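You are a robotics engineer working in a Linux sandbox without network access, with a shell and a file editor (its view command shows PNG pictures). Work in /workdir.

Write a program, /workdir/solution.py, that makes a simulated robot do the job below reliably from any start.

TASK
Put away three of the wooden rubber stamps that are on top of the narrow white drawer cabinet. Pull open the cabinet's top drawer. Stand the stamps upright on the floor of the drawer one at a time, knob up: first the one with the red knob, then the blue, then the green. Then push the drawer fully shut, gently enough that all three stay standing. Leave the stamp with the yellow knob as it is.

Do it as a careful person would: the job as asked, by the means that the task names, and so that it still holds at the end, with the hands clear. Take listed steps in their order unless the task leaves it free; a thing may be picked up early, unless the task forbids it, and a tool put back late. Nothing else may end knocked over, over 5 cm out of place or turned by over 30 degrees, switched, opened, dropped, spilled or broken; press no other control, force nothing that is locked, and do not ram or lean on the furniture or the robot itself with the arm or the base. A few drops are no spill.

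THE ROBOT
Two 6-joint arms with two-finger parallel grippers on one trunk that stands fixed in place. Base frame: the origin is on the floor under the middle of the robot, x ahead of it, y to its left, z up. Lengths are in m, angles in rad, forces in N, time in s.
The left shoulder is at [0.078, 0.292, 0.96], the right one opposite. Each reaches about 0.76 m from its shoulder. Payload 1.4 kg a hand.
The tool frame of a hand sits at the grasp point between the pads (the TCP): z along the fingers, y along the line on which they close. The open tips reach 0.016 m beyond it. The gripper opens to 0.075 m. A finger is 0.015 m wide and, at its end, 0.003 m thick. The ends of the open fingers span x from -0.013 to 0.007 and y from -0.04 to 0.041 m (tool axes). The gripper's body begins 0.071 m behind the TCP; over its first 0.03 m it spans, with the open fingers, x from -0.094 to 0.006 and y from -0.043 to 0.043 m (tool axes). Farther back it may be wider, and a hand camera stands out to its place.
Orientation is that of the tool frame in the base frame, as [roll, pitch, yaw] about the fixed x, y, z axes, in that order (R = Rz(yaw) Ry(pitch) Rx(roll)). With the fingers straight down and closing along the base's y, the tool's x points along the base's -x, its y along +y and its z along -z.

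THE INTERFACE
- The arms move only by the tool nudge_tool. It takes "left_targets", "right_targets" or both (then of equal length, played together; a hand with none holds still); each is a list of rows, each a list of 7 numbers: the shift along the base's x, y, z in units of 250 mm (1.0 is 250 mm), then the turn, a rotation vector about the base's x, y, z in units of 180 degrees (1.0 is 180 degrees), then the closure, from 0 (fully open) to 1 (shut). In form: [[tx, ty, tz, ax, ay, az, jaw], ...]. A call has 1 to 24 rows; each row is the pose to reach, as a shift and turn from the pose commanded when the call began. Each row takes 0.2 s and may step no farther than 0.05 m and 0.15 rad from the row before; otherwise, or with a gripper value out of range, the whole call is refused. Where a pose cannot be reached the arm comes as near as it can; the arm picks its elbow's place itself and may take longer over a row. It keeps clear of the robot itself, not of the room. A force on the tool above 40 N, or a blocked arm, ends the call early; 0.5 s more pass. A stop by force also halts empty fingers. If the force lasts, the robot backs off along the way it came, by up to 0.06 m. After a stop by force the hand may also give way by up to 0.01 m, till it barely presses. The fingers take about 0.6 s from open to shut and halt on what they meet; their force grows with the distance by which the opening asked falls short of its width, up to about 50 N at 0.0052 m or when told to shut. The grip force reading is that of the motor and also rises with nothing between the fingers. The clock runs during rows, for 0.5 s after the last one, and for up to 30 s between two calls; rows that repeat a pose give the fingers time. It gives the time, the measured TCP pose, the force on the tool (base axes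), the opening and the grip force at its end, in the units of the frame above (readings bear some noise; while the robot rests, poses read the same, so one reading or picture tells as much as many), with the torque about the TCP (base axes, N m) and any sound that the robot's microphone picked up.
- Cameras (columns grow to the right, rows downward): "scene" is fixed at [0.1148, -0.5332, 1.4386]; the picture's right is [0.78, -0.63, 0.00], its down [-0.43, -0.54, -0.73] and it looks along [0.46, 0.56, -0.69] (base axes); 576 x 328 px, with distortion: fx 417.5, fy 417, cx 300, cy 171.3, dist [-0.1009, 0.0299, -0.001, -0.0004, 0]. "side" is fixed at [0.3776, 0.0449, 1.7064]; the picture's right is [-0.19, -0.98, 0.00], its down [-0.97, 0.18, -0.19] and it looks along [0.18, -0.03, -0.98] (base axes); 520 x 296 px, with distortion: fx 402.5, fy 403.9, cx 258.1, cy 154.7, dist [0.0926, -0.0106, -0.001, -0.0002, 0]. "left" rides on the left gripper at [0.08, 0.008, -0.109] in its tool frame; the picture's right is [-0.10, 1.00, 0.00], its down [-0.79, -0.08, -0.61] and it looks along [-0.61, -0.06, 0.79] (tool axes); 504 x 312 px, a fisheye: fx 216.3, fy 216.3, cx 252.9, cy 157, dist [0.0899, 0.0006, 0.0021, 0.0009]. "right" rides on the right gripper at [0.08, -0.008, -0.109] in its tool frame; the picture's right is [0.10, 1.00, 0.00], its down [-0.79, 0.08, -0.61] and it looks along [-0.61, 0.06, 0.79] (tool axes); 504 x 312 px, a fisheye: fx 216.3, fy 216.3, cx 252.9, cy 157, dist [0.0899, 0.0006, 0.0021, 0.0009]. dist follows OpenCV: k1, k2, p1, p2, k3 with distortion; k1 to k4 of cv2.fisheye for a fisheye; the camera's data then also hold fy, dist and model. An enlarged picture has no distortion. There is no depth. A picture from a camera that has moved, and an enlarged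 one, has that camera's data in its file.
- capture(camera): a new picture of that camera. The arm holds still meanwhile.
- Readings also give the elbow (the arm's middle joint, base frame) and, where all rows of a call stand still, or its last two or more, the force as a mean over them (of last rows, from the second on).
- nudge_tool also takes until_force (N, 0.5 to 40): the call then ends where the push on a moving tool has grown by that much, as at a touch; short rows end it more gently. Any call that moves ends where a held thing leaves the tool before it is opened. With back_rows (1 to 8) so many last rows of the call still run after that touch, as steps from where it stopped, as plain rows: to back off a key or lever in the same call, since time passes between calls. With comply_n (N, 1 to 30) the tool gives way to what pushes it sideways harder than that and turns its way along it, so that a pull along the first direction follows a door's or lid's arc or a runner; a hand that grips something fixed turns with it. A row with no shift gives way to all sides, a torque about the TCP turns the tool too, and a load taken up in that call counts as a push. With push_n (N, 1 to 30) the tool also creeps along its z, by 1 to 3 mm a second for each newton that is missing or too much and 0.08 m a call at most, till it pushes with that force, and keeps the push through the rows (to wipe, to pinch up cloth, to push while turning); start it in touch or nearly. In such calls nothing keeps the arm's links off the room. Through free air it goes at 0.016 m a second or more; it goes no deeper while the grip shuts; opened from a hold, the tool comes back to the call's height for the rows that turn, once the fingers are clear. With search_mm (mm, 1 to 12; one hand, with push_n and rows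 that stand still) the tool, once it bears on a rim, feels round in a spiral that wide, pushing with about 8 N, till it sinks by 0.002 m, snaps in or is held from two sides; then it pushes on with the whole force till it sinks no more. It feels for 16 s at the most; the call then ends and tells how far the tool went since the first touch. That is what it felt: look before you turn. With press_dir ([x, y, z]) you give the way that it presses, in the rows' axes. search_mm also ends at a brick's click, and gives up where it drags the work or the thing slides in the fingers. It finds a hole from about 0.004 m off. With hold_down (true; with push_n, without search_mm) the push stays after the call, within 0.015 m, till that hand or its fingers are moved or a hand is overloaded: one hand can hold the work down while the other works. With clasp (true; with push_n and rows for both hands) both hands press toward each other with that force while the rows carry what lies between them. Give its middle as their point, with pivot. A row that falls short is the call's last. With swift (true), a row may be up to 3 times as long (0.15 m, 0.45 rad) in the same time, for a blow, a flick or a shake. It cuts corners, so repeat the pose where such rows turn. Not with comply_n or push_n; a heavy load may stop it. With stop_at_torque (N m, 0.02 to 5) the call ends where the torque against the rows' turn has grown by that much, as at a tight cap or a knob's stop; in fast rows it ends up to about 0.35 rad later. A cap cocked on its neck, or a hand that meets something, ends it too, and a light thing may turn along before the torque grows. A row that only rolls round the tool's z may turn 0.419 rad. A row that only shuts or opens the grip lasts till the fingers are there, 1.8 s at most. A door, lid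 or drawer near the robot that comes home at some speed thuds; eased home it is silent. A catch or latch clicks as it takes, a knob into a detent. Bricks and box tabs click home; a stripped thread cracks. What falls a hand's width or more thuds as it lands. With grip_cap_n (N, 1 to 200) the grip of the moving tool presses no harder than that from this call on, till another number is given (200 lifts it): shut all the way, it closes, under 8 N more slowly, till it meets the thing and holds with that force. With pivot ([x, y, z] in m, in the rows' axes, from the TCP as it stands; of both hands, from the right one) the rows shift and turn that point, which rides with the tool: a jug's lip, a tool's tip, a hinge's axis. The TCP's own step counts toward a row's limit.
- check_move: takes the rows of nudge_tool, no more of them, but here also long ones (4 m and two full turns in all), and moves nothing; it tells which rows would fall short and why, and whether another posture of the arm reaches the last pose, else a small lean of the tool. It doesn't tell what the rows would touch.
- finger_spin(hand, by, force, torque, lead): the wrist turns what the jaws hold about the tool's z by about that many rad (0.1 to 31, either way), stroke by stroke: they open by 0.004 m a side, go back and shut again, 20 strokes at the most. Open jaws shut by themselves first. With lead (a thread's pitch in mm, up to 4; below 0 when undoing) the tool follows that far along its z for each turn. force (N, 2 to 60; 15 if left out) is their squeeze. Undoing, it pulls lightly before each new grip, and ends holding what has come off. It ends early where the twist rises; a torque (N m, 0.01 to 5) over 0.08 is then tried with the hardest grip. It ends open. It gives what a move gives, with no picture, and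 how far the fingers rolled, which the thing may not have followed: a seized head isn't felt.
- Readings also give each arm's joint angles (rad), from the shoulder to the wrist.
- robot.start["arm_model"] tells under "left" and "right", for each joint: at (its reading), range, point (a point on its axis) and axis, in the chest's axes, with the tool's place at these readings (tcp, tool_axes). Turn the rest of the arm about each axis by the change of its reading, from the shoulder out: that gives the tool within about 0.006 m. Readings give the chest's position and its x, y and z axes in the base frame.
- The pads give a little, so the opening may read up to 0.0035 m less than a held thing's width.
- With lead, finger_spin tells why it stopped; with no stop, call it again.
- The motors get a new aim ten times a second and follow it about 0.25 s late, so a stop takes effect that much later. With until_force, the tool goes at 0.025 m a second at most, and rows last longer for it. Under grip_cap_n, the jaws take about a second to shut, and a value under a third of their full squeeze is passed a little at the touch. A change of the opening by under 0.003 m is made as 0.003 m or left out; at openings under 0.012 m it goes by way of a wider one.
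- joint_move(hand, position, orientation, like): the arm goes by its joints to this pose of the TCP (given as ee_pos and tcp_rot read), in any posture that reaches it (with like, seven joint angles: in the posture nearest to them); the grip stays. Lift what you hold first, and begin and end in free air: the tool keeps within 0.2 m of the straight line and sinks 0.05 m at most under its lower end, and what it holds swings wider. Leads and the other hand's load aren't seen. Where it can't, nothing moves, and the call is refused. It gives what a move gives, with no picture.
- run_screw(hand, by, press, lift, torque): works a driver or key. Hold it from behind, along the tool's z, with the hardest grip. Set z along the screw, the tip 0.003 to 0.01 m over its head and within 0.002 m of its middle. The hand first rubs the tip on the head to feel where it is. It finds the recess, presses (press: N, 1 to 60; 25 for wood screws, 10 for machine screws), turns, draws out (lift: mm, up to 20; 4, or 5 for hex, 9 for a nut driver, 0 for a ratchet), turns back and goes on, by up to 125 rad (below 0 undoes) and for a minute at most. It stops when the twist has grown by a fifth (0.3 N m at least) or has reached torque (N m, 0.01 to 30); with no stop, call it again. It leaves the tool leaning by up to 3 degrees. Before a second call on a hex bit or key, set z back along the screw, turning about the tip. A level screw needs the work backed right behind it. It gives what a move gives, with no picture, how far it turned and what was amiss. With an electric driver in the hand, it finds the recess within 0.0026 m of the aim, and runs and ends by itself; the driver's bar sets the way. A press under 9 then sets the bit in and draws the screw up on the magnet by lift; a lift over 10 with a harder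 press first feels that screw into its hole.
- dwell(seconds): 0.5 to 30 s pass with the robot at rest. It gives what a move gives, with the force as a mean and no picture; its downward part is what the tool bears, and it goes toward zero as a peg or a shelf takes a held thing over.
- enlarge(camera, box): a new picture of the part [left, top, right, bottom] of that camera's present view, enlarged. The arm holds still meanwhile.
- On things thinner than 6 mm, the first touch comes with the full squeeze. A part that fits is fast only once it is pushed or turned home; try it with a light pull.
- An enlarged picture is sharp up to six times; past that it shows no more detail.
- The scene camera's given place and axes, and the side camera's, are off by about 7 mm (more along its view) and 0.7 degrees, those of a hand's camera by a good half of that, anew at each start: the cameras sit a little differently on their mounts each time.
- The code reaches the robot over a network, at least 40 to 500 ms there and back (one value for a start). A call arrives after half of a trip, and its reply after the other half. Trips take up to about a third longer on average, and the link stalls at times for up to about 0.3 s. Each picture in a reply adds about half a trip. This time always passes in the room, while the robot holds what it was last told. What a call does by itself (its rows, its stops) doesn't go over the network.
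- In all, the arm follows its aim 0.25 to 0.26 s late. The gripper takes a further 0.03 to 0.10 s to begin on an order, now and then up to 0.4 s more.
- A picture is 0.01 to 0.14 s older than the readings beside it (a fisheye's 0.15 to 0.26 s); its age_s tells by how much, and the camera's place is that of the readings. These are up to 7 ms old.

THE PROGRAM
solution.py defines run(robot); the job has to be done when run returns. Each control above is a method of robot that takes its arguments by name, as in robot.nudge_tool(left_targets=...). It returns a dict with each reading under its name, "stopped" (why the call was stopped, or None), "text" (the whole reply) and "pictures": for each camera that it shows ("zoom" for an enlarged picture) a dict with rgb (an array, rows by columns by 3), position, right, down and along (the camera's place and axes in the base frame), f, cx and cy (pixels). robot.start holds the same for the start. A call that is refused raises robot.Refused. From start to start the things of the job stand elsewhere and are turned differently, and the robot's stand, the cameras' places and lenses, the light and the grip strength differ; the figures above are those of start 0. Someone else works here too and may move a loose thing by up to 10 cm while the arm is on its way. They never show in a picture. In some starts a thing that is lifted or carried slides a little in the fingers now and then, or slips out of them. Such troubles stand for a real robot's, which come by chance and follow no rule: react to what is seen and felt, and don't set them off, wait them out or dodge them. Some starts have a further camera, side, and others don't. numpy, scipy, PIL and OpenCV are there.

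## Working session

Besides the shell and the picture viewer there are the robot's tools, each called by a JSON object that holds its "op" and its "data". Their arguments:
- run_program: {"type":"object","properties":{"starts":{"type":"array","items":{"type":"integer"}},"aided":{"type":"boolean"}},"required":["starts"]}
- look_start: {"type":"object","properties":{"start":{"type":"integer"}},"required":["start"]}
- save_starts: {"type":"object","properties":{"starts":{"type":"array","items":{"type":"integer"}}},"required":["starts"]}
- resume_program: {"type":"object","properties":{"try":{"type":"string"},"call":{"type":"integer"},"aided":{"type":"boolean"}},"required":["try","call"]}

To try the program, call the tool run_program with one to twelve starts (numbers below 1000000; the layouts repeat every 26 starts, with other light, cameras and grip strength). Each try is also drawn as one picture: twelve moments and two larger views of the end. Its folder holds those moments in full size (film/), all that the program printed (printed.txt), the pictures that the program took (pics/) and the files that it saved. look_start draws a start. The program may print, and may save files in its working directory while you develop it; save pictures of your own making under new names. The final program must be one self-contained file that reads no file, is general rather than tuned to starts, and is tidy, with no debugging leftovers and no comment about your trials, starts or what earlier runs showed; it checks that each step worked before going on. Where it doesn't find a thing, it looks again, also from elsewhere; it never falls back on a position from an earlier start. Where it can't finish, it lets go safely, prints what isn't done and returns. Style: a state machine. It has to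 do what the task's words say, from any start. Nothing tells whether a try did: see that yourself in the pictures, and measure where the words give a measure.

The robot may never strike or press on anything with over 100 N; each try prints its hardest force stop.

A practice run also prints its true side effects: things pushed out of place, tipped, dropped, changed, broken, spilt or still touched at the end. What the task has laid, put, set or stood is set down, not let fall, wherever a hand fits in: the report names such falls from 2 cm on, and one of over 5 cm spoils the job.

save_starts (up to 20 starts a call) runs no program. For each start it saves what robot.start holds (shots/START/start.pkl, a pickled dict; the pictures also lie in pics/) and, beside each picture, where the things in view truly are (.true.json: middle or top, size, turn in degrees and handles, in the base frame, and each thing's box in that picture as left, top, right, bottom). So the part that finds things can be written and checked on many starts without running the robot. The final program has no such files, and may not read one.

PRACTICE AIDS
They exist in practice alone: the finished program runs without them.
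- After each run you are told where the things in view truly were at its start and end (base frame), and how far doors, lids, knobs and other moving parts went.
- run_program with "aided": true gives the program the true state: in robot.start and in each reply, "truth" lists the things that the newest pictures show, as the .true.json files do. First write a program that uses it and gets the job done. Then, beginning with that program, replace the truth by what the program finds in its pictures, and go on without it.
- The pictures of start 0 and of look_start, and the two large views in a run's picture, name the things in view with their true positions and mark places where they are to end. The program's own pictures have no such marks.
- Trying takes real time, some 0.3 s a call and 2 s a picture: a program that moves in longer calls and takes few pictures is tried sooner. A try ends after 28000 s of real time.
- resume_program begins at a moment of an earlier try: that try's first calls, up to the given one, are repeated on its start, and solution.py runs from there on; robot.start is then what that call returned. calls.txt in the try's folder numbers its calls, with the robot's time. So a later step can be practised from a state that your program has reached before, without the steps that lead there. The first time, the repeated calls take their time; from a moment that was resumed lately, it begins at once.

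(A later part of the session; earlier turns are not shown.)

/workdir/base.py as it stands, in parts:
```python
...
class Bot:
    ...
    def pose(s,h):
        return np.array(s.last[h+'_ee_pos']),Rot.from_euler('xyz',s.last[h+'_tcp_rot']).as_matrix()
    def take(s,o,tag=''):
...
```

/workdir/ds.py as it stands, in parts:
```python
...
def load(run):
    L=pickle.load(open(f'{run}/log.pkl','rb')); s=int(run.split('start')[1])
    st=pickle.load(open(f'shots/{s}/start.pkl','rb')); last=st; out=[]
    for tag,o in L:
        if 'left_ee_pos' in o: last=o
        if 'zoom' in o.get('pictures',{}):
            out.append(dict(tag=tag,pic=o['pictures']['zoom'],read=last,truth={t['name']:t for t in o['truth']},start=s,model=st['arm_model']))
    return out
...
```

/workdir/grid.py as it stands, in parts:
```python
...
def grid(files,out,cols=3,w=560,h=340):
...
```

View /workdir/v/g.png

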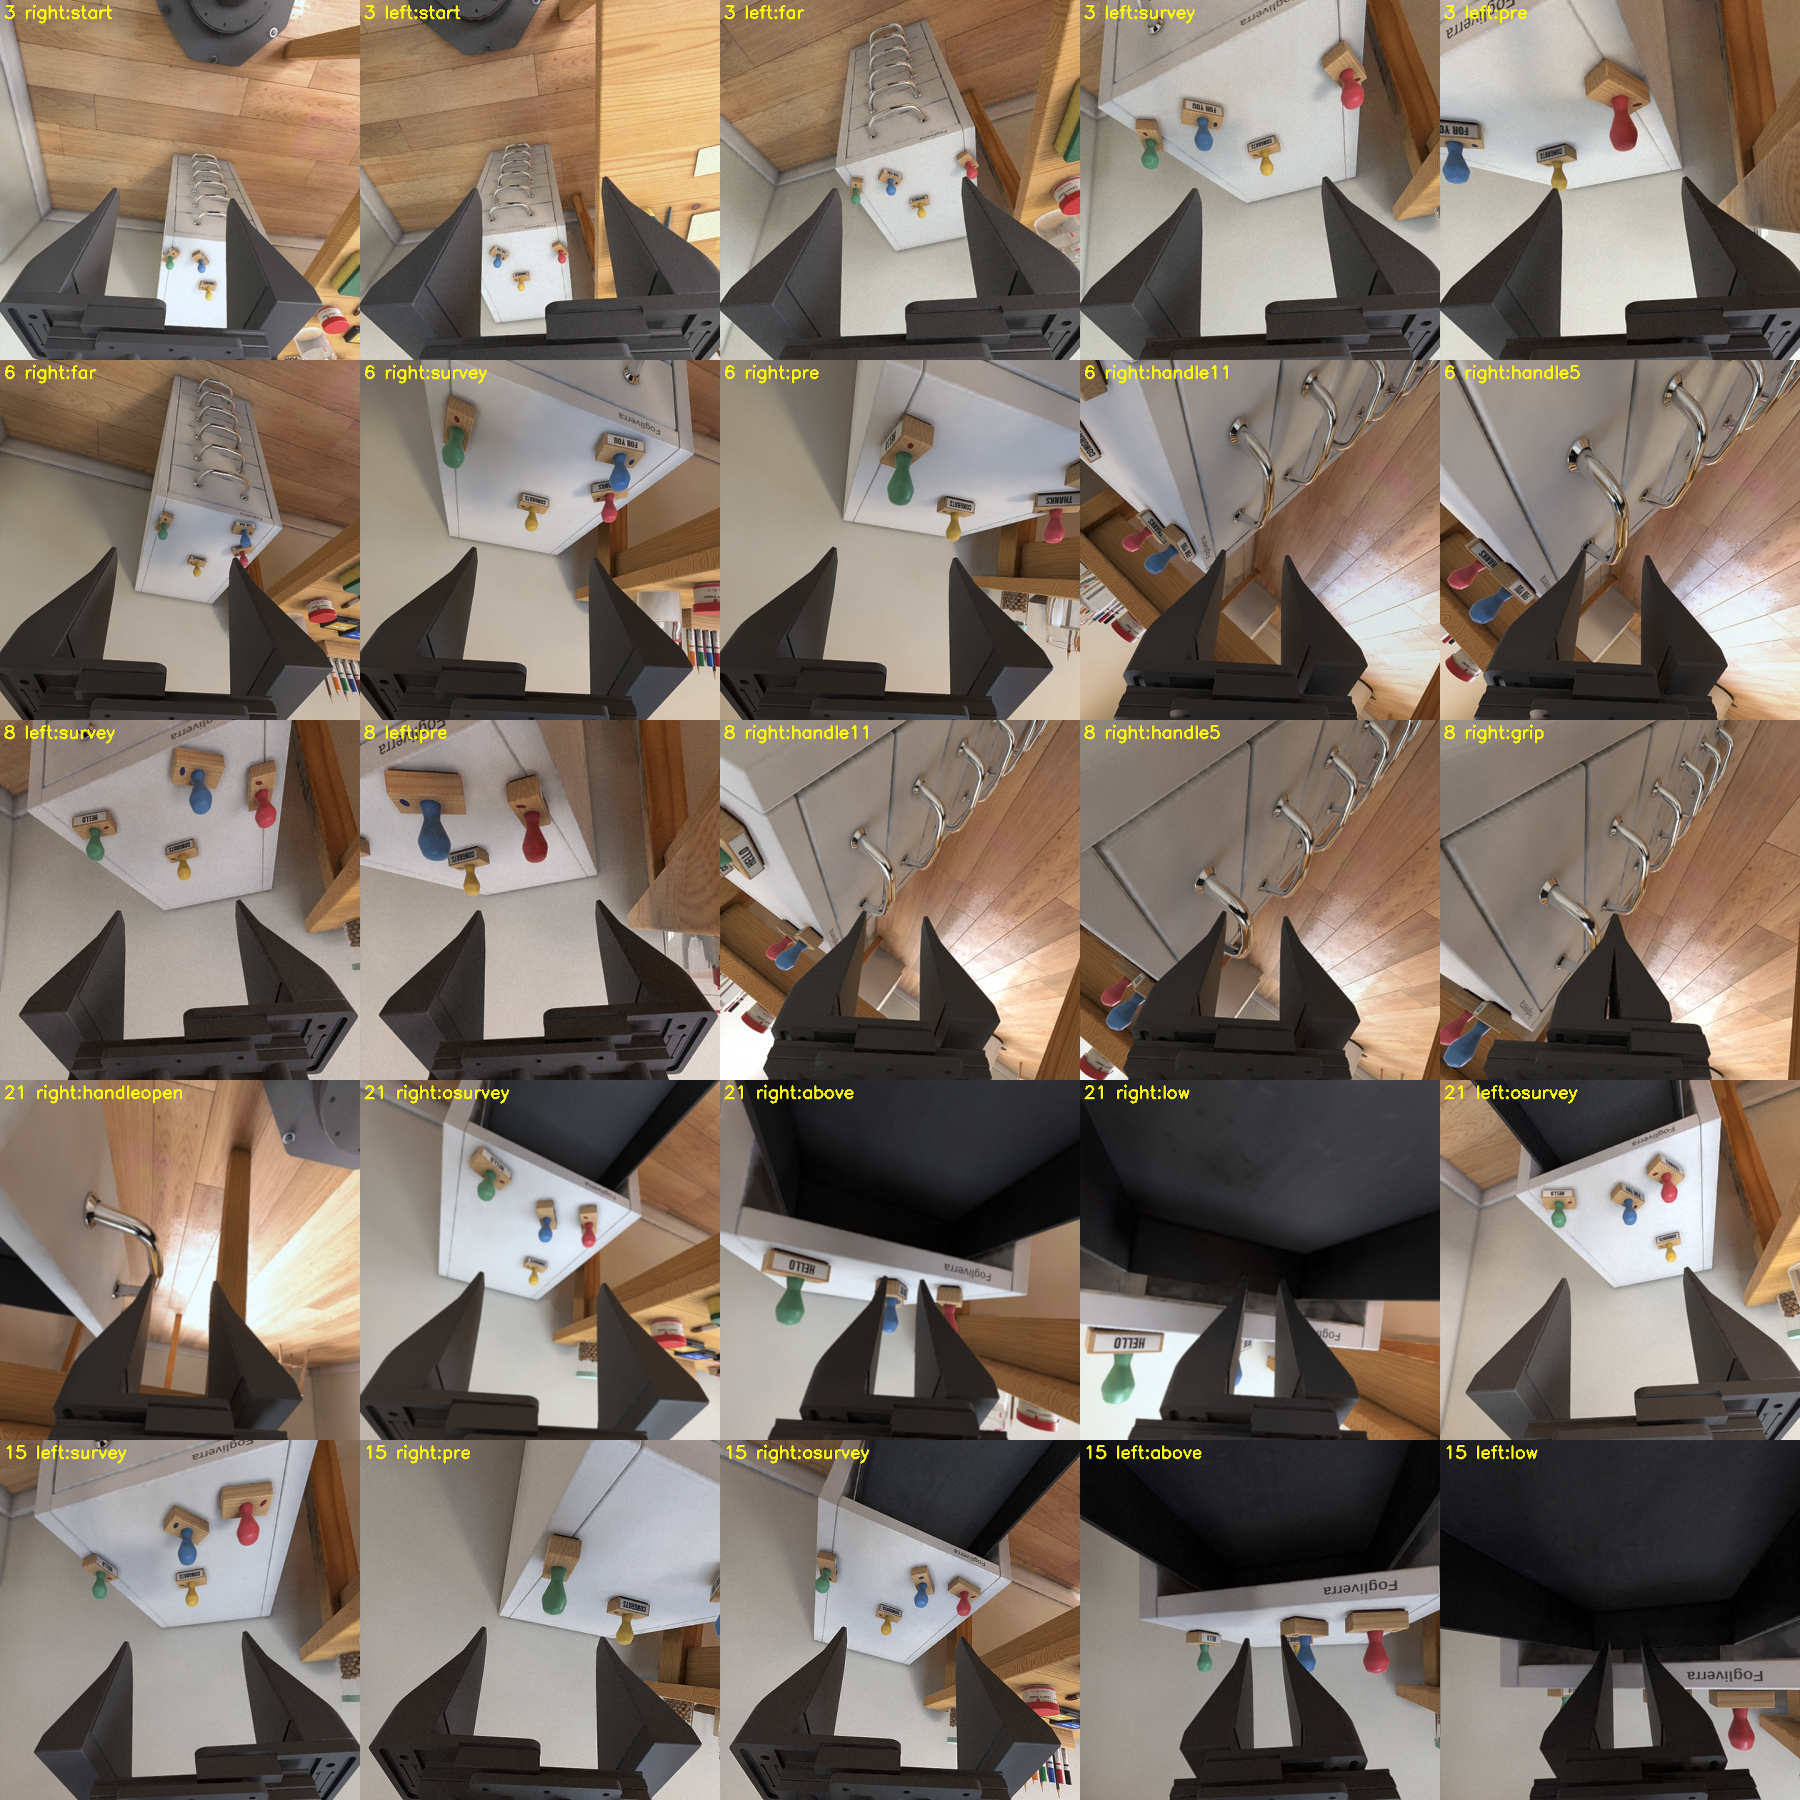

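```bash
cd /workdir; cat > fing1.py <<'E'
import numpy as np,cv2,ds
from scipy.optimize import least_squares
from scipy.spatial.transform import Rotation as Rot
from skimage import measure
E
python3 -c "import skimage" 2>&1; cat > fing1.py <<'E'
import numpy as np,cv2,ds,grid
from scipy.optimize import least_squares
from scipy.spatial.transform import Rotation as Rot
np.set_printoptions(precision=4,suppress=True,linewidth=200)
D=[d for d in ds.load('runs/006_start9') if d['tag'] in('f0','f0.5','f0.73')]
rt=np.array([0.0975,0.9952,0]); al=np.array([-0.6093,0.0597,0.7907]); Rc=np.array([rt,np.cross(al,rt),al]); pc=np.array([0.08,-0.008,-0.109])
V0=np.array([(0.005,0.024,-0.04),(0.003,0.009,-0.003),(0.003,0.006,0.004),(0.002,0.003,0.016),(0.002,0.0,0.016),(-0.013,0,0.016),(-0.04,0.001,-0.01),(-0.075,0.002,-0.045)])
def prj(d,V,e,sg):
    P=V*[1,sg,1]+[0,sg*d['read']['right_gripper_width']/2,0]
    X=(P-pc-e[:3])@(Rc@Rot.from_rotvec(e[3:]).as_matrix()).T; c=d['pic']
    return X[:,:2]/X[:,2:]*c['f']+[c['cx'],c['cy']]
def dist(pts,poly):
    a=poly[:-1];b=poly[1:];ab=b-a
    t=np.clip(((pts[:,None]-a)*ab).sum(2)/(ab*ab).sum(1),0,1)
    return np.linalg.norm(pts[:,None]-a-t[...,None]*ab,axis=2).min(1)
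Cn=[]
for d in D:
    g=cv2.resize(cv2.cvtColor(d['pic']['rgb'],cv2.COLOR_RGB2GRAY),None,fx=4,fy=4,interpolation=cv2.INTER_CUBIC)
    cs,_=cv2.findContours((g<118).astype(np.uint8),cv2.RETR_LIST,cv2.CHAIN_APPROX_NONE)
    p=(np.vstack([c[:,0] for c in cs if len(c)>500])[::8]+.5)/4-.5
    c=d['pic']; v=(p[:,1]-c['cy'])/c['f']
    p=p[(v<0.155)&(v>-0.1)&(p[:,0]>3)&(p[:,0]<500)]; Cn.append(p)
def res(x):
    V=x[:-6].reshape(-1,3); e=x[-6:]; o=[]
    for d,p in zip(D,Cn):
        o.append(np.minimum(dist(p,prj(d,V,e,1)),dist(p,prj(d,V,e,-1))))
    return np.concatenate(o+[(V-V0).ravel()/0.004,e[:3]/0.004,e[3:]/0.007,[(V[4,0]-0.002)*1e5,(V[4,2]-0.016)*1e5,V[4,1]*1e5]])
s=least_squares(res,np.r_[V0.ravel(),np.zeros(6)],loss='soft_l1',x_scale=0.003)
V=s.x[:-6].reshape(-1,3); e=s.x[-6:]; print(V,e[:3],np.degrees(e[3:]),np.median(abs(s.fun)))
ims=[]
for d,p in zip(D,Cn):
    im=cv2.resize(d['pic']['rgb'][:,:,::-1],None,fx=2,fy=2)
    for sg in(1,-1):
        for u in prj(d,V,e,sg): cv2.circle(im,tuple(((u+.5)*2-.5).round().astype(int).tolist()),3,(0,0,255),-1)
        cv2.polylines(im,[((prj(d,V,e,sg)+.5)*2-.5).round().astype(np.int32)],False,(0,255,0))
    ims.append(im)
grid.grid([ims[1],ims[3]],'v/g.png',2,800,800)
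E
python3 fing1.py
```

```text
Traceback (most recent call last):
  File "<string>", line 1, in <module>
    import skimage
ModuleNotFoundError: No module named 'skimage'
[[ 0.0032  0.0216 -0.0453]
 [ 0.003   0.0077 -0.0117]
 [ 0.0028  0.005   0.0036]
 [ 0.0027  0.0029  0.016 ]
 [ 0.002   0.      0.016 ]
 [-0.0096 -0.      0.0147]
 [-0.0348  0.0007 -0.0139]
 [-0.075   0.002  -0.045 ]] [-0.0066  0.0012  0.0015] [ 0.1597  0.0379 -0.3429] 0.1365036693002506
```

View /workdir/v/g.png

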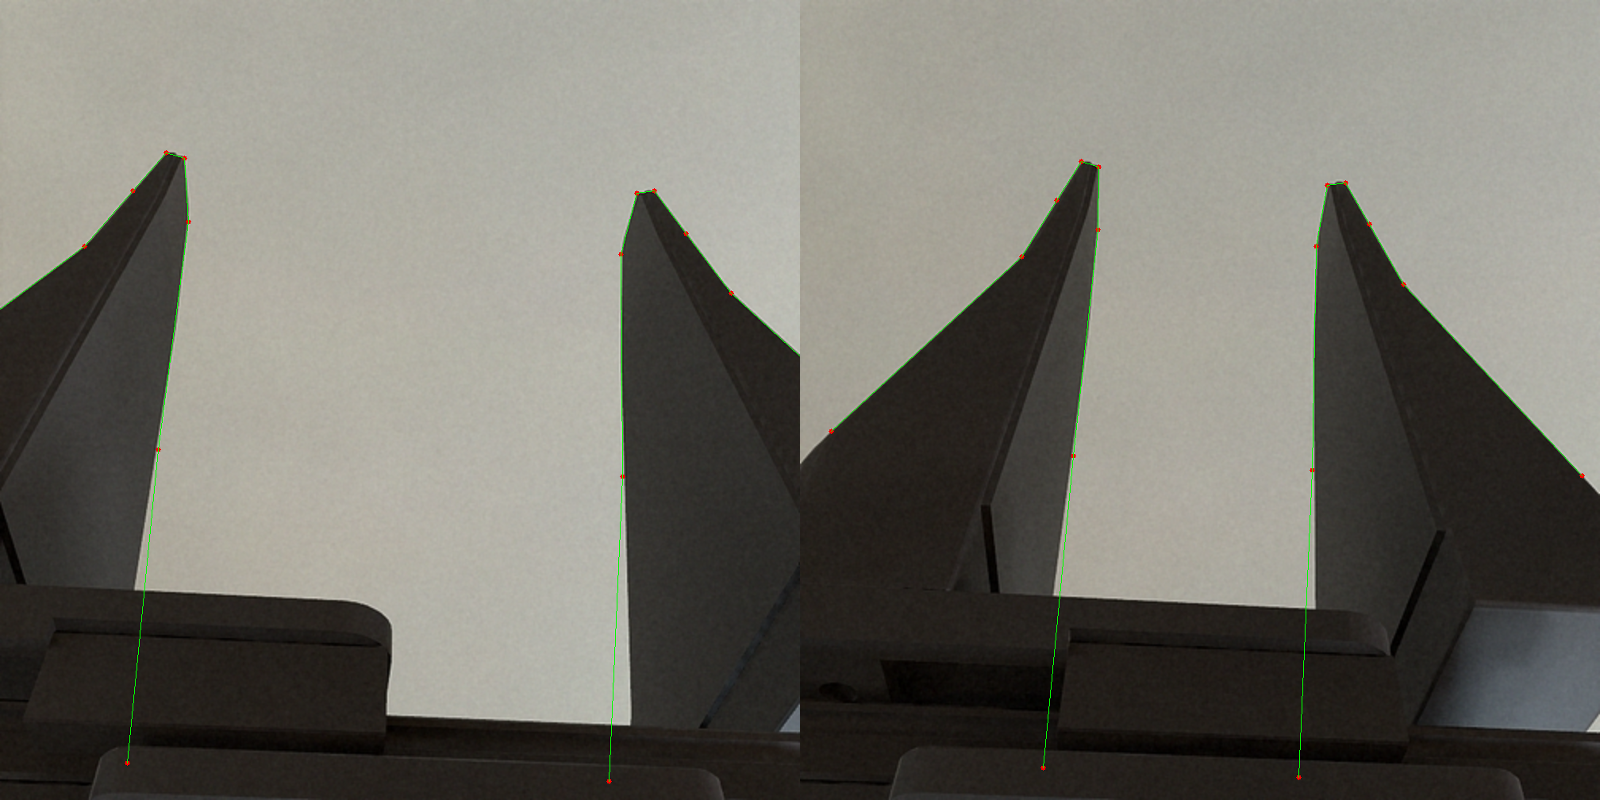

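```bash
mkdir -p /workdir/src; cd /workdir; cat > src/a_head.py <<'E'
"""Put the red, blue and green stamps away in the top drawer of the white cabinet.

The joints read a centimetre and several degrees off, so every close move is guided by the
hand cameras: the cabinet's edges tell where the hand truly is, the knobs' outlines where the
stamps are. Places are given in the cabinet's frame unless a name says otherwise: its origin is
the middle of the top's front edge, x leads into the cabinet, y to the left and z up.
"""
from dataclasses import dataclass

import cv2
import numpy as np
from scipy.optimize import least_squares
from scipy.spatial.transform import Rotation

HANDS = ("left", "right")
SIDE = {"left": 1, "right": -1}
ORDER = ("red", "blue", "green")
COLOURS = ORDER + ("yellow",)
UP = np.array([0.0, 0.0, 1.0])

# The cabinet and its top drawer.
HEIGHT, DEPTH, HALF_WIDTH, BOARD = 0.62, 0.40, 0.14, 0.022
FRONT_HALF_WIDTH, FRONT_THICK, FRONT_TOP, FRONT_BOTTOM = 0.1155, 0.018, -0.024, -0.116
DRAWER_PITCH, DRAWER_TRAVEL = 0.096, 0.315
TRAY_HALF_WIDTH, TRAY_WALL, TRAY_END, TRAY_RIM, TRAY_FLOOR = 0.10, 0.003, 0.36, -0.045, -0.104
BAR = np.array([-0.0416, 0.0, -0.068])
BAR_RADIUS = 0.006

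# The gripper.
FULL_OPENING = 0.075
FINGER_OUTLINE = np.array([
    [0.0032, 0.0216, -0.0453], [0.0030, 0.0077, -0.0117], [0.0028, 0.0050, 0.0036],
    [0.0027, 0.0029, 0.0160], [0.0020, 0.0000, 0.0160], [-0.0096, 0.0000, 0.0147],
    [-0.0348, 0.0007, -0.0139]])


# ---------------------------------------------------------------- poses

def unit(v):
    return v / np.maximum(np.linalg.norm(v, axis=-1, keepdims=True), 1e-12)


def turn(rotvec):
    return cv2.Rodrigues(np.asarray(rotvec, float))[0]


def pose(rotation, position):
    frame = np.eye(4)
    frame[:3, :3], frame[:3, 3] = rotation, position
    return frame


def inverse(frame):
    return pose(frame[:3, :3].T, -frame[:3, :3].T @ frame[:3, 3])


def apply(frame, points):
    return np.asarray(points) @ frame[:3, :3].T + frame[:3, 3]


def shifted(frame, shift):
    return pose(frame[:3, :3], frame[:3, 3] + shift)


def stepped(frame, step):
    """The frame shifted by step[:3] and turned about its own origin by step[3:6]."""
    return pose(turn(step[3:6]) @ frame[:3, :3], frame[:3, 3] + step[:3])


def step_between(start, end):
    rotvec = Rotation.from_matrix(end[:3, :3] @ start[:3, :3].T).as_rotvec()
    return np.r_[end[:3, 3] - start[:3, 3], rotvec]


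def spread(metres, degrees):
    return np.diag([metres ** 2] * 3 + [np.radians(degrees) ** 2] * 3)
E
cat > src/b_edges.py <<'E'


# ---------------------------------------------------------------- pictures and edges

class Picture:
    """An enlarged, undistorted picture of a hand camera."""

    def __init__(self, data):
        self.rgb = np.asarray(data["rgb"], np.float32)
        self.f = float(data["f"])
        self.centre = np.array([data["cx"], data["cy"]], float)
        self.size = np.array(self.rgb.shape[1::-1])
        self.log = np.log(cv2.GaussianBlur(self.rgb, (0, 0), 0.7) + 25.0)
        self.hidden = np.zeros(self.rgb.shape[:2], np.uint8)

    def project(self, points):
        return points[..., :2] / np.maximum(points[..., 2:], 1e-3) * self.f + self.centre

    def rays(self, pixels):
        flat = (np.asarray(pixels, float) - self.centre) / self.f
        return unit(np.concatenate([flat, np.ones_like(flat[..., :1])], axis=-1))

    def shows(self, points):
        """Whether these points of the camera's frame are in the picture and not behind the hand."""
        pixels = self.project(points)
        inside = (points[..., 2] > 0.02) & np.all((pixels > 4) & (pixels < self.size - 5), axis=-1)
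        at = np.where(inside[..., None], pixels, 0).astype(int)
        return inside & (self.hidden[at[..., 1], at[..., 0]] == 0)

    def hide(self, points):
        hull = cv2.convexHull(np.round(self.project(points)).astype(np.int32))
        cv2.fillConvexPoly(self.hidden, hull, 1)
        cv2.polylines(self.hidden, [hull], True, 1, 7)

    def hide_gripper(self, mount, opening):
        to_camera = inverse(mount)
        for side in (-1, 1):
            finger = finger_points(FINGER_OUTLINE, side, opening)
            root = finger_points([[0.006, 0.028, -0.07], [-0.09, 0.002, -0.065]], side, opening)
            self.hide(apply(to_camera, finger[1:]))
            self.hide(apply(to_camera, np.vstack([finger[[0, 1, -1]], root])))
        body = [[x, y, z] for x in (0.004, -0.09) for y in (-0.05, 0.05) for z in (-0.064, -0.11)]
        self.hide(apply(to_camera, body))


def finger_points(points, side, opening):
    return np.asarray(points) * [1, side, 1] + [0, side * opening / 2, 0]


def sample(image, pixels):
    flat = np.asarray(pixels, np.float32)
    return cv2.remap(image, flat[..., 0], flat[..., 1], cv2.INTER_LINEAR,
                     borderMode=cv2.BORDER_REPLICATE)


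STEP, GROOVE = 0, 1


@dataclass
class Edges:
    """Points on a model's edges: a STEP parts two faces, a GROOVE is a thin dark line."""
    points: np.ndarray
    tangents: np.ndarray
    kinds: np.ndarray
    slides: np.ndarray
    lines: np.ndarray

    @staticmethod
    def along(lines, spacing):
        parts = []
        for number, (start, end, kind, slides) in enumerate(lines):
            start, end = np.array(start, float), np.array(end, float)
            count = max(2, int(np.linalg.norm(end - start) / spacing))
            points = start + (np.arange(count)[:, None] + 0.5) / count * (end - start)
            parts.append((points, np.tile(unit(end - start), (count, 1)), np.full(count, kind),
                          np.full(count, slides), np.full(count, number)))
        return Edges(*map(np.concatenate, zip(*parts)))

    def subset(self, keep):
        return Edges(self.points[keep], self.tangents[keep], self.kinds[keep], self.slides[keep],
                     self.lines[keep])


def edge_profiles(picture, pixels, normals, kinds, reach):
    """How much each pixel up to `reach` along each normal looks like its edge, from 0 to 1."""
    pad = 7
    offsets = np.arange(-reach - pad, reach + pad + 1.0)
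    centres = pixels[:, None] + offsets[:, None] * normals[:, None]
    sideways = (normals[:, ::-1] * [1, -1])[:, None]
    strip = sum(sample(picture.log, centres + k * sideways) for k in (-3, -1.5, 0, 1.5, 3)) / 5

    def at(image, offset):
        return image[:, pad + offset:image.shape[1] - pad + offset]

    grey = strip.mean(axis=2)
    sharp = np.linalg.norm(at(strip, 1) - at(strip, -1), axis=2)
    broad = np.linalg.norm(at(strip, 3) - at(strip, -3), axis=2)
    step = 0.6 * np.minimum(sharp, 0.1 * sharp + broad)
    groove = np.max([np.minimum(at(grey, w), at(grey, -w)) - at(grey, 0) for w in (2, 4, 6)], axis=0)
    strength = np.maximum(np.where(kinds[:, None] == GROOVE, groove, step), 0)
    warmth = strip[..., 0] - strip[..., 2]
    off_wood = np.clip((0.55 - np.minimum(at(warmth, 4), at(warmth, -4))) / 0.2, 0.2, 1)
    inner = at(centres, 0)
    free = np.all((inner >= 1) & (inner < picture.size - 2), axis=2)
    free &= sample(picture.hidden, inner) == 0
    return strength, np.where(free, off_wood * strength / (strength + 0.035), 0.25)


class EdgeFit:
    """Fits a frame, which carries the camera at `mount`, so that a model's edges meet the picture's.

    The unknowns are the frame's shift, its turn and the drawer's slide.
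    """

    def __init__(self, picture, mount, frame, slide, cov, model, slack):
        self.picture, self.mount, self.model, self.slack = picture, mount, model, slack
        self.frame, self.slide = frame, slide
        self.prior, self.cov = cov, cov
        self.change = np.zeros(7)
        self.support = 0.0
        self.count = 0

    def state(self):
        return stepped(self.frame, self.change), self.slide + self.change[6]

    def linearise(self):
        frame, slide = self.state()
        camera = frame @ self.mount
        edges = self.model(camera[:3, 3], slide)
        edges = edges.subset(self.picture.shows(apply(inverse(camera), edges.points)))
        local = apply(inverse(camera), edges.points)
        pixels = self.picture.project(local)
        run = self.picture.project(local + 1e-3 * edges.tangents @ camera[:3, :3]) - pixels
        normals = unit(run)[:, ::-1] * [1, -1]
        scale = self.picture.f / local[:, 2:]
        lean = -np.sum(normals * local[:, :2], axis=1, keepdims=True) / local[:, 2:]
        gain = (scale * np.hstack([normals, lean])) @ camera[:3, :3].T
        jacobian = np.hstack([-gain, np.cross(gain, edges.points - frame[:3, 3]),
                              -gain[:, :1] * edges.slides[:, None]])
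        travelled = np.cumsum(np.minimum(np.linalg.norm(np.diff(pixels, axis=0), axis=1), 7))
        keep = np.flatnonzero(np.diff(np.r_[-1, 0, travelled // 7]) > 0)[:len(pixels)]
        return edges.subset(keep), pixels[keep], normals[keep], jacobian[keep], scale[keep, 0]

    def search(self, rng):
        """Anneal a swarm of guesses over the prior, for a start within a pixel or two."""
        edges, pixels, normals, jacobian, _ = self.linearise()
        if len(pixels) < 12:
            return
        root = np.linalg.cholesky(self.prior)
        gain = jacobian @ root
        typical = np.sqrt(np.mean(np.sum(gain ** 2, axis=1)))
        reach = int(np.clip(3.5 * typical, 8, 110))
        _, likeness = edge_profiles(self.picture, pixels, normals, edges.kinds, reach)
        likeness = likeness.astype(np.float32)
        here = np.linalg.solve(root, self.change)
        swarm = rng.standard_normal((12000, 7)) * 1.2 - here
        swarm[0] = 0
        rows = np.arange(len(pixels))
        curvature = gain.T @ gain / len(pixels)
        for blur in np.geomspace(max(typical / 4, 1.5), 1.0, 9):
            wide = cv2.dilate(likeness, np.ones((1, 2 * int(blur * 0.7) + 1)))
            wide = cv2.GaussianBlur(wide, (0, 1), blur * 0.7)
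            columns = np.clip(np.rint(swarm @ gain.T).astype(int) + reach, 0, 2 * reach)
            score = wide[rows, columns].sum(axis=1) - 0.5 * np.sum((swarm + here) ** 2, axis=1)
            best = swarm[np.argsort(-score)[:120]]
            jitter = np.linalg.cholesky(np.linalg.inv(curvature / (0.35 * blur) ** 2 + 6 * np.eye(7)))
            swarm = np.vstack([best, np.repeat(best, 30, axis=0)
                               + rng.standard_normal((30 * len(best), 7)) @ jitter.T])
        self.change += root @ best[0]

    def refine(self):
        for reach in (5, 4, 3, 3):
            edges, pixels, normals, jacobian, scale = self.linearise()
            self.count = len(pixels)
            if self.count < 12:
                self.support = 0.0
                return
            strength, likeness = edge_profiles(self.picture, pixels, normals, edges.kinds, reach)
            rows = np.arange(self.count)
            nearness = np.exp(-0.5 * (np.arange(-reach, reach + 1) / reach) ** 2)
            peak = np.argmax(strength * nearness, axis=1)
            inner = np.clip(peak, 1, 2 * reach - 1)
            before, top, after = (strength[rows, inner + k] for k in (-1, 0, 1))
            offset = inner - reach + np.clip(
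                0.5 * (before - after) / np.minimum(before - 2 * top + after, -1e-6), -1, 1)
            trust = np.clip((likeness[rows, inner] - 0.25) / 0.3, 0, 1) * (peak == inner)
            share = np.minimum(1, 3 / np.bincount(edges.lines)[edges.lines])
            sigma = np.hypot(0.5, self.slack * scale * np.where(edges.kinds == GROOVE, 1.5, 1))
            step = np.zeros(7)
            for _ in range(6):
                miss = (offset - jacobian @ step) / sigma
                weight = trust * share / sigma ** 2 / (1 + (miss / 1.5) ** 2) ** 2
                information = jacobian.T @ (jacobian * weight[:, None]) + np.linalg.inv(self.prior)
                step = np.linalg.solve(information, jacobian.T @ (weight * offset)
                                       - np.linalg.solve(self.prior, self.change))
            self.change += step
            self.cov = np.linalg.inv(information)
            self.support = float(np.mean(trust * (np.abs(miss) < 2)))
            self.trace = pixels, trust * (np.abs(miss) < 2)

    def run(self):
        rng = np.random.default_rng(0)
        self.search(rng)
        self.search(rng)
        self.refine()
        return self


def blocked(eye, points, boxes):
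    """Whether any of the boxes (low corner, high corner) stands between the eye and each point."""
    rays = points - eye
    rays = np.where(np.abs(rays) < 1e-9, 1e-9, rays)
    hit = np.zeros(len(points), bool)
    for low, high in boxes:
        first, last = (np.add(low, 2e-4) - eye) / rays, (np.subtract(high, 2e-4) - eye) / rays
        enter = np.minimum(first, last).max(axis=1)
        hit |= (enter < np.maximum(first, last).min(axis=1)) & (enter < 1) & (enter > 0)
    return hit


def cabinet_boxes(slide):
    """The solid parts of the cabinet, with the top drawer pulled out by `slide`."""
    inner, outer = HALF_WIDTH - BOARD, TRAY_HALF_WIDTH + TRAY_WALL
    boxes = [((0, -HALF_WIDTH, -BOARD), (DEPTH, HALF_WIDTH, 0)),
             ((0, inner, -HEIGHT), (DEPTH, HALF_WIDTH, 0)),
             ((0, -HALF_WIDTH, -HEIGHT), (DEPTH, -inner, 0)),
             ((0, -HALF_WIDTH, -HEIGHT), (DEPTH, HALF_WIDTH, FRONT_BOTTOM)),
             ((-slide, -FRONT_HALF_WIDTH, FRONT_BOTTOM), (FRONT_THICK - slide, FRONT_HALF_WIDTH, FRONT_TOP)),
             ((-slide, TRAY_HALF_WIDTH, TRAY_FLOOR), (TRAY_END - slide, outer, TRAY_RIM)),
             ((-slide, -outer, TRAY_FLOOR), (TRAY_END - slide, -TRAY_HALF_WIDTH, TRAY_RIM)),
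             ((-slide, -outer, TRAY_FLOOR - 0.008), (TRAY_END - slide, outer, TRAY_FLOOR))]
    return boxes


def cabinet_lines(ajar):
    inner, gap = HALF_WIDTH - BOARD, HALF_WIDTH - BOARD - 0.001
    lines = [((0, -HALF_WIDTH, 0), (0, HALF_WIDTH, 0), STEP, 0),
             ((DEPTH, -HALF_WIDTH, 0), (DEPTH, HALF_WIDTH, 0), STEP, 0)]
    for side in (-1, 1):
        outer = side * HALF_WIDTH
        lines += [((0, outer, 0), (DEPTH, outer, 0), STEP, 0),
                  ((0, side * inner, 0), (DEPTH, side * inner, 0), GROOVE, 0),
                  ((0, outer, 0), (0, outer, -0.55), STEP, 0),
                  ((0, side * gap, FRONT_BOTTOM if ajar else FRONT_TOP), (0, side * gap, -0.5), GROOVE, 0)]
    for level in range(2 if ajar else 1, 4):
        z = -BOARD - level * DRAWER_PITCH
        lines.append(((0, -gap, z), (0, gap, z), GROOVE, 0))
    if not ajar:
        return lines + [((0, -gap, -BOARD - 0.001), (0, gap, -BOARD - 0.001), GROOVE, 0)]
    half = FRONT_HALF_WIDTH
    lines += [((0, -inner, -BOARD), (0, inner, -BOARD), STEP, 0),
              ((0, -half, FRONT_TOP), (0, half, FRONT_TOP), STEP, 1),
              ((0, -half, FRONT_BOTTOM), (0, half, FRONT_BOTTOM), STEP, 1),
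              ((FRONT_THICK, -half, FRONT_TOP), (FRONT_THICK, half, FRONT_TOP), STEP, 1)]
    for side in (-1, 1):
        rim, foot = side * (TRAY_HALF_WIDTH + TRAY_WALL), side * TRAY_HALF_WIDTH
        lines += [((0, side * inner, -BOARD), (0, side * inner, FRONT_BOTTOM), STEP, 0),
                  ((0, side * half, FRONT_TOP), (0, side * half, FRONT_BOTTOM), STEP, 1),
                  ((0, side * half, FRONT_TOP), (FRONT_THICK, side * half, FRONT_TOP), STEP, 1),
                  ((FRONT_THICK, rim, TRAY_RIM), (0.28, rim, TRAY_RIM), STEP, 1),
                  ((FRONT_THICK, foot, TRAY_FLOOR), (TRAY_END, foot, TRAY_FLOOR), STEP, 1)]
    return lines


def cabinet_model(ajar):
    edges = Edges.along(cabinet_lines(ajar), 0.004)

    def visible(eye, slide):
        slide = slide if ajar else 0.0
        moved = edges.subset(slice(None))
        moved.points = edges.points - np.outer(edges.slides, [slide, 0, 0])
        return moved.subset(~blocked(eye, moved.points, cabinet_boxes(slide)))
    return visible


def with_slide(cov, sigma):
    full = np.zeros((7, 7))
    full[:6, :6], full[6, 6] = cov, sigma ** 2
    return full


def fit_mount(picture, mount, opening):
    """Where the camera truly sits on the hand, from the outline of the fingers."""
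    lines = []
    for side in (-1, 1):
        corners = finger_points(FINGER_OUTLINE, side, opening)
        lines += [(start, end, STEP, 0) for start, end in zip(corners, corners[1:])]
    edges = Edges.along(lines, 0.001)
    return EdgeFit(picture, np.eye(4), mount, 0.0, with_slide(spread(0.004, 0.4), 1e-4),
                   lambda eye, slide: edges, 0.0001).run()
E
cat > lib.py <<'E'
import glob
exec(''.join(open(f).read() for f in sorted(glob.glob('/workdir/src/*.py'))))
np.set_printoptions(precision=4,suppress=True,linewidth=220)
def read_pose(r,h): return pose(Rotation.from_euler('xyz',r[h+'_tcp_rot']).as_matrix(),r[h+'_ee_pos'])
def nominal(h):
    s=SIDE[h]; rt=np.array([-s*0.0975,0.9952,0]); al=np.array([-0.6093,-s*0.0597,0.7907])
    return pose(Rotation.from_matrix(np.array([rt,np.cross(al,rt),al]).T).as_matrix(),[0.08,s*0.008,-0.109])
def draw(fit,txt=''):
    im=cv2.resize(np.clip(fit.picture.rgb,0,255).astype(np.uint8)[:,:,::-1],None,fx=2,fy=2)
    if hasattr(fit,'trace'):
        for p,t in zip(*fit.trace): cv2.circle(im,tuple(((p+.5)*2-.5).round().astype(int).tolist()),3,(0,255,0) if t>.5 else (0,0,255),-1)
    cv2.putText(im,txt,(5,40),0,1.4,(0,255,255),3)
    return im
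E
cat > t2.py <<'E'
from lib import *
import pickle,time
E_={'left':[],'right':[]}
for s in range(40):
    d=pickle.load(open(f'shots/{s}/start.pkl','rb'))
    for h in HANDS:
        c=d['pictures'][h]; K=np.array([[c['f'],0,c['cx']],[0,c['fy'],c['cy']],[0,0,1.]]); K2=np.array([[317.,0,251],[0,317,305],[0,0,1]])
        im=cv2.fisheye.undistortImage(c['rgb'],K,np.array(c['dist']),Knew=K2,new_size=(504,504))
        P=Picture(dict(rgb=im,f=317,cx=251,cy=305))
        f=fit_mount(P,nominal(h),d[h+'_gripper_width'])
        E_[h].append(np.r_[f.change[:3]*1000,np.degrees(f.change[3:6]),f.support])
for h in HANDS:
    e=np.array(E_[h]); print(h,e.mean(0),e.std(0),np.sort(e[:,6])[:6], abs(e).max(0))
print(E_['right'][9])
E
time python3 t2.py
```

```text
left [-2.9526 -0.2208  1.0079 -0.057  -0.0833 -0.1144  0.9521] [3.325  2.7386 4.2522 0.1916 0.1249 0.169  0.0481] [0.7564 0.8313 0.8493 0.8732 0.9211 0.9315] [11.3387  7.9177 10.5182  0.3753  0.3478  0.4533  1.    ]
right [-2.7339  0.8016  1.0326 -0.0222 -0.0362 -0.0587  0.9494] [3.5221 2.3917 3.6068 0.1852 0.195  0.1491 0.03  ] [0.8691 0.872  0.8933 0.9019 0.9079 0.9216] [10.4805  5.2165 10.8956  0.4277  0.5411  0.3429  1.    ]
[-6.6345  0.6703  1.3694 -0.3164 -0.0367  0.0747  0.9481]
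real	0m6.680s
user	0m12.500s
sys	0m0.324s
```

```bash
cd /workdir; ls; ls src runs; cat src/a_head.py; cat lib.py; cat ds.py
```

```text
ba1.py
base.py
ds.py
exp1.py
exp2.py
exp3.py
exp4.py
exp5.py
fing1.py
grid.py
kin.py
lib.py
mont.py
pics
runs
shots
solution.py
src
start0
summ.py
t1.py
t2.py
v
runs:
003_start9
004_start9
005_start9
006_start9
007_start1
007_start10
007_start15
007_start21
007_start26
007_start3
007_start6
007_start8

src:
a_head.py
b_edges.py
"""Put the red, blue and green stamps away in the top drawer of the white cabinet.

The joints read a centimetre and several degrees off, so every close move is guided by the
hand cameras: the cabinet's edges tell where the hand truly is, the knobs' outlines where the
stamps are. Places are given in the cabinet's frame unless a name says otherwise: its origin is
the middle of the top's front edge, x leads into the cabinet, y to the left and z up.
"""
from dataclasses import dataclass

import cv2
import numpy as np
from scipy.optimize import least_squares
from scipy.spatial.transform import Rotation

HANDS = ("left", "right")
SIDE = {"left": 1, "right": -1}
ORDER = ("red", "blue", "green")
COLOURS = ORDER + ("yellow",)
UP = np.array([0.0, 0.0, 1.0])

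# The cabinet and its top drawer.
HEIGHT, DEPTH, HALF_WIDTH, BOARD = 0.62, 0.40, 0.14, 0.022
FRONT_HALF_WIDTH, FRONT_THICK, FRONT_TOP, FRONT_BOTTOM = 0.1155, 0.018, -0.024, -0.116
DRAWER_PITCH, DRAWER_TRAVEL = 0.096, 0.315
TRAY_HALF_WIDTH, TRAY_WALL, TRAY_END, TRAY_RIM, TRAY_FLOOR = 0.10, 0.003, 0.36, -0.045, -0.104
BAR = np.array([-0.0416, 0.0, -0.068])
BAR_RADIUS = 0.006

# The gripper.
FULL_OPENING = 0.075
FINGER_OUTLINE = np.array([
    [0.0032, 0.0216, -0.0453], [0.0030, 0.0077, -0.0117], [0.0028, 0.0050, 0.0036],
    [0.0027, 0.0029, 0.0160], [0.0020, 0.0000, 0.0160], [-0.0096, 0.0000, 0.0147],
    [-0.0348, 0.0007, -0.0139]])


# ---------------------------------------------------------------- poses

def unit(v):
    return v / np.maximum(np.linalg.norm(v, axis=-1, keepdims=True), 1e-12)


def turn(rotvec):
    return cv2.Rodrigues(np.asarray(rotvec, float))[0]


def pose(rotation, position):
    frame = np.eye(4)
    frame[:3, :3], frame[:3, 3] = rotation, position
    return frame


def inverse(frame):
    return pose(frame[:3, :3].T, -frame[:3, :3].T @ frame[:3, 3])


def apply(frame, points):
    return np.asarray(points) @ frame[:3, :3].T + frame[:3, 3]


def shifted(frame, shift):
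    return pose(frame[:3, :3], frame[:3, 3] + shift)


def stepped(frame, step):
    """The frame shifted by step[:3] and turned about its own origin by step[3:6]."""
    return pose(turn(step[3:6]) @ frame[:3, :3], frame[:3, 3] + step[:3])


def step_between(start, end):
    rotvec = Rotation.from_matrix(end[:3, :3] @ start[:3, :3].T).as_rotvec()
    return np.r_[end[:3, 3] - start[:3, 3], rotvec]


def spread(metres, degrees):
    return np.diag([metres ** 2] * 3 + [np.radians(degrees) ** 2] * 3)
import glob
exec(''.join(open(f).read() for f in sorted(glob.glob('/workdir/src/*.py'))))
np.set_printoptions(precision=4,suppress=True,linewidth=220)
def read_pose(r,h): return pose(Rotation.from_euler('xyz',r[h+'_tcp_rot']).as_matrix(),r[h+'_ee_pos'])
def nominal(h):
    s=SIDE[h]; rt=np.array([-s*0.0975,0.9952,0]); al=np.array([-0.6093,-s*0.0597,0.7907])
    return pose(Rotation.from_matrix(np.array([rt,np.cross(al,rt),al]).T).as_matrix(),[0.08,s*0.008,-0.109])
def draw(fit,txt=''):
    im=cv2.resize(np.clip(fit.picture.rgb,0,255).astype(np.uint8)[:,:,::-1],None,fx=2,fy=2)
    if hasattr(fit,'trace'):
        for p,t in zip(*fit.trace): cv2.circle(im,tuple(((p+.5)*2-.5).round().astype(int).tolist()),3,(0,255,0) if t>.5 else (0,0,255),-1)
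    cv2.putText(im,txt,(5,40),0,1.4,(0,255,255),3)
    return im
import pickle,glob,numpy as np,os
def load(run):
    L=pickle.load(open(f'{run}/log.pkl','rb')); s=int(run.split('start')[1])
    st=pickle.load(open(f'shots/{s}/start.pkl','rb')); last=st; out=[]
    for tag,o in L:
        if 'left_ee_pos' in o: last=o
        if 'zoom' in o.get('pictures',{}):
            out.append(dict(tag=tag,pic=o['pictures']['zoom'],read=last,truth={t['name']:t for t in o['truth']},start=s,model=st['arm_model']))
    return out
def all7(): return {int(r.split('start')[1]):load(r) for r in sorted(glob.glob('runs/007_start*'))}
```

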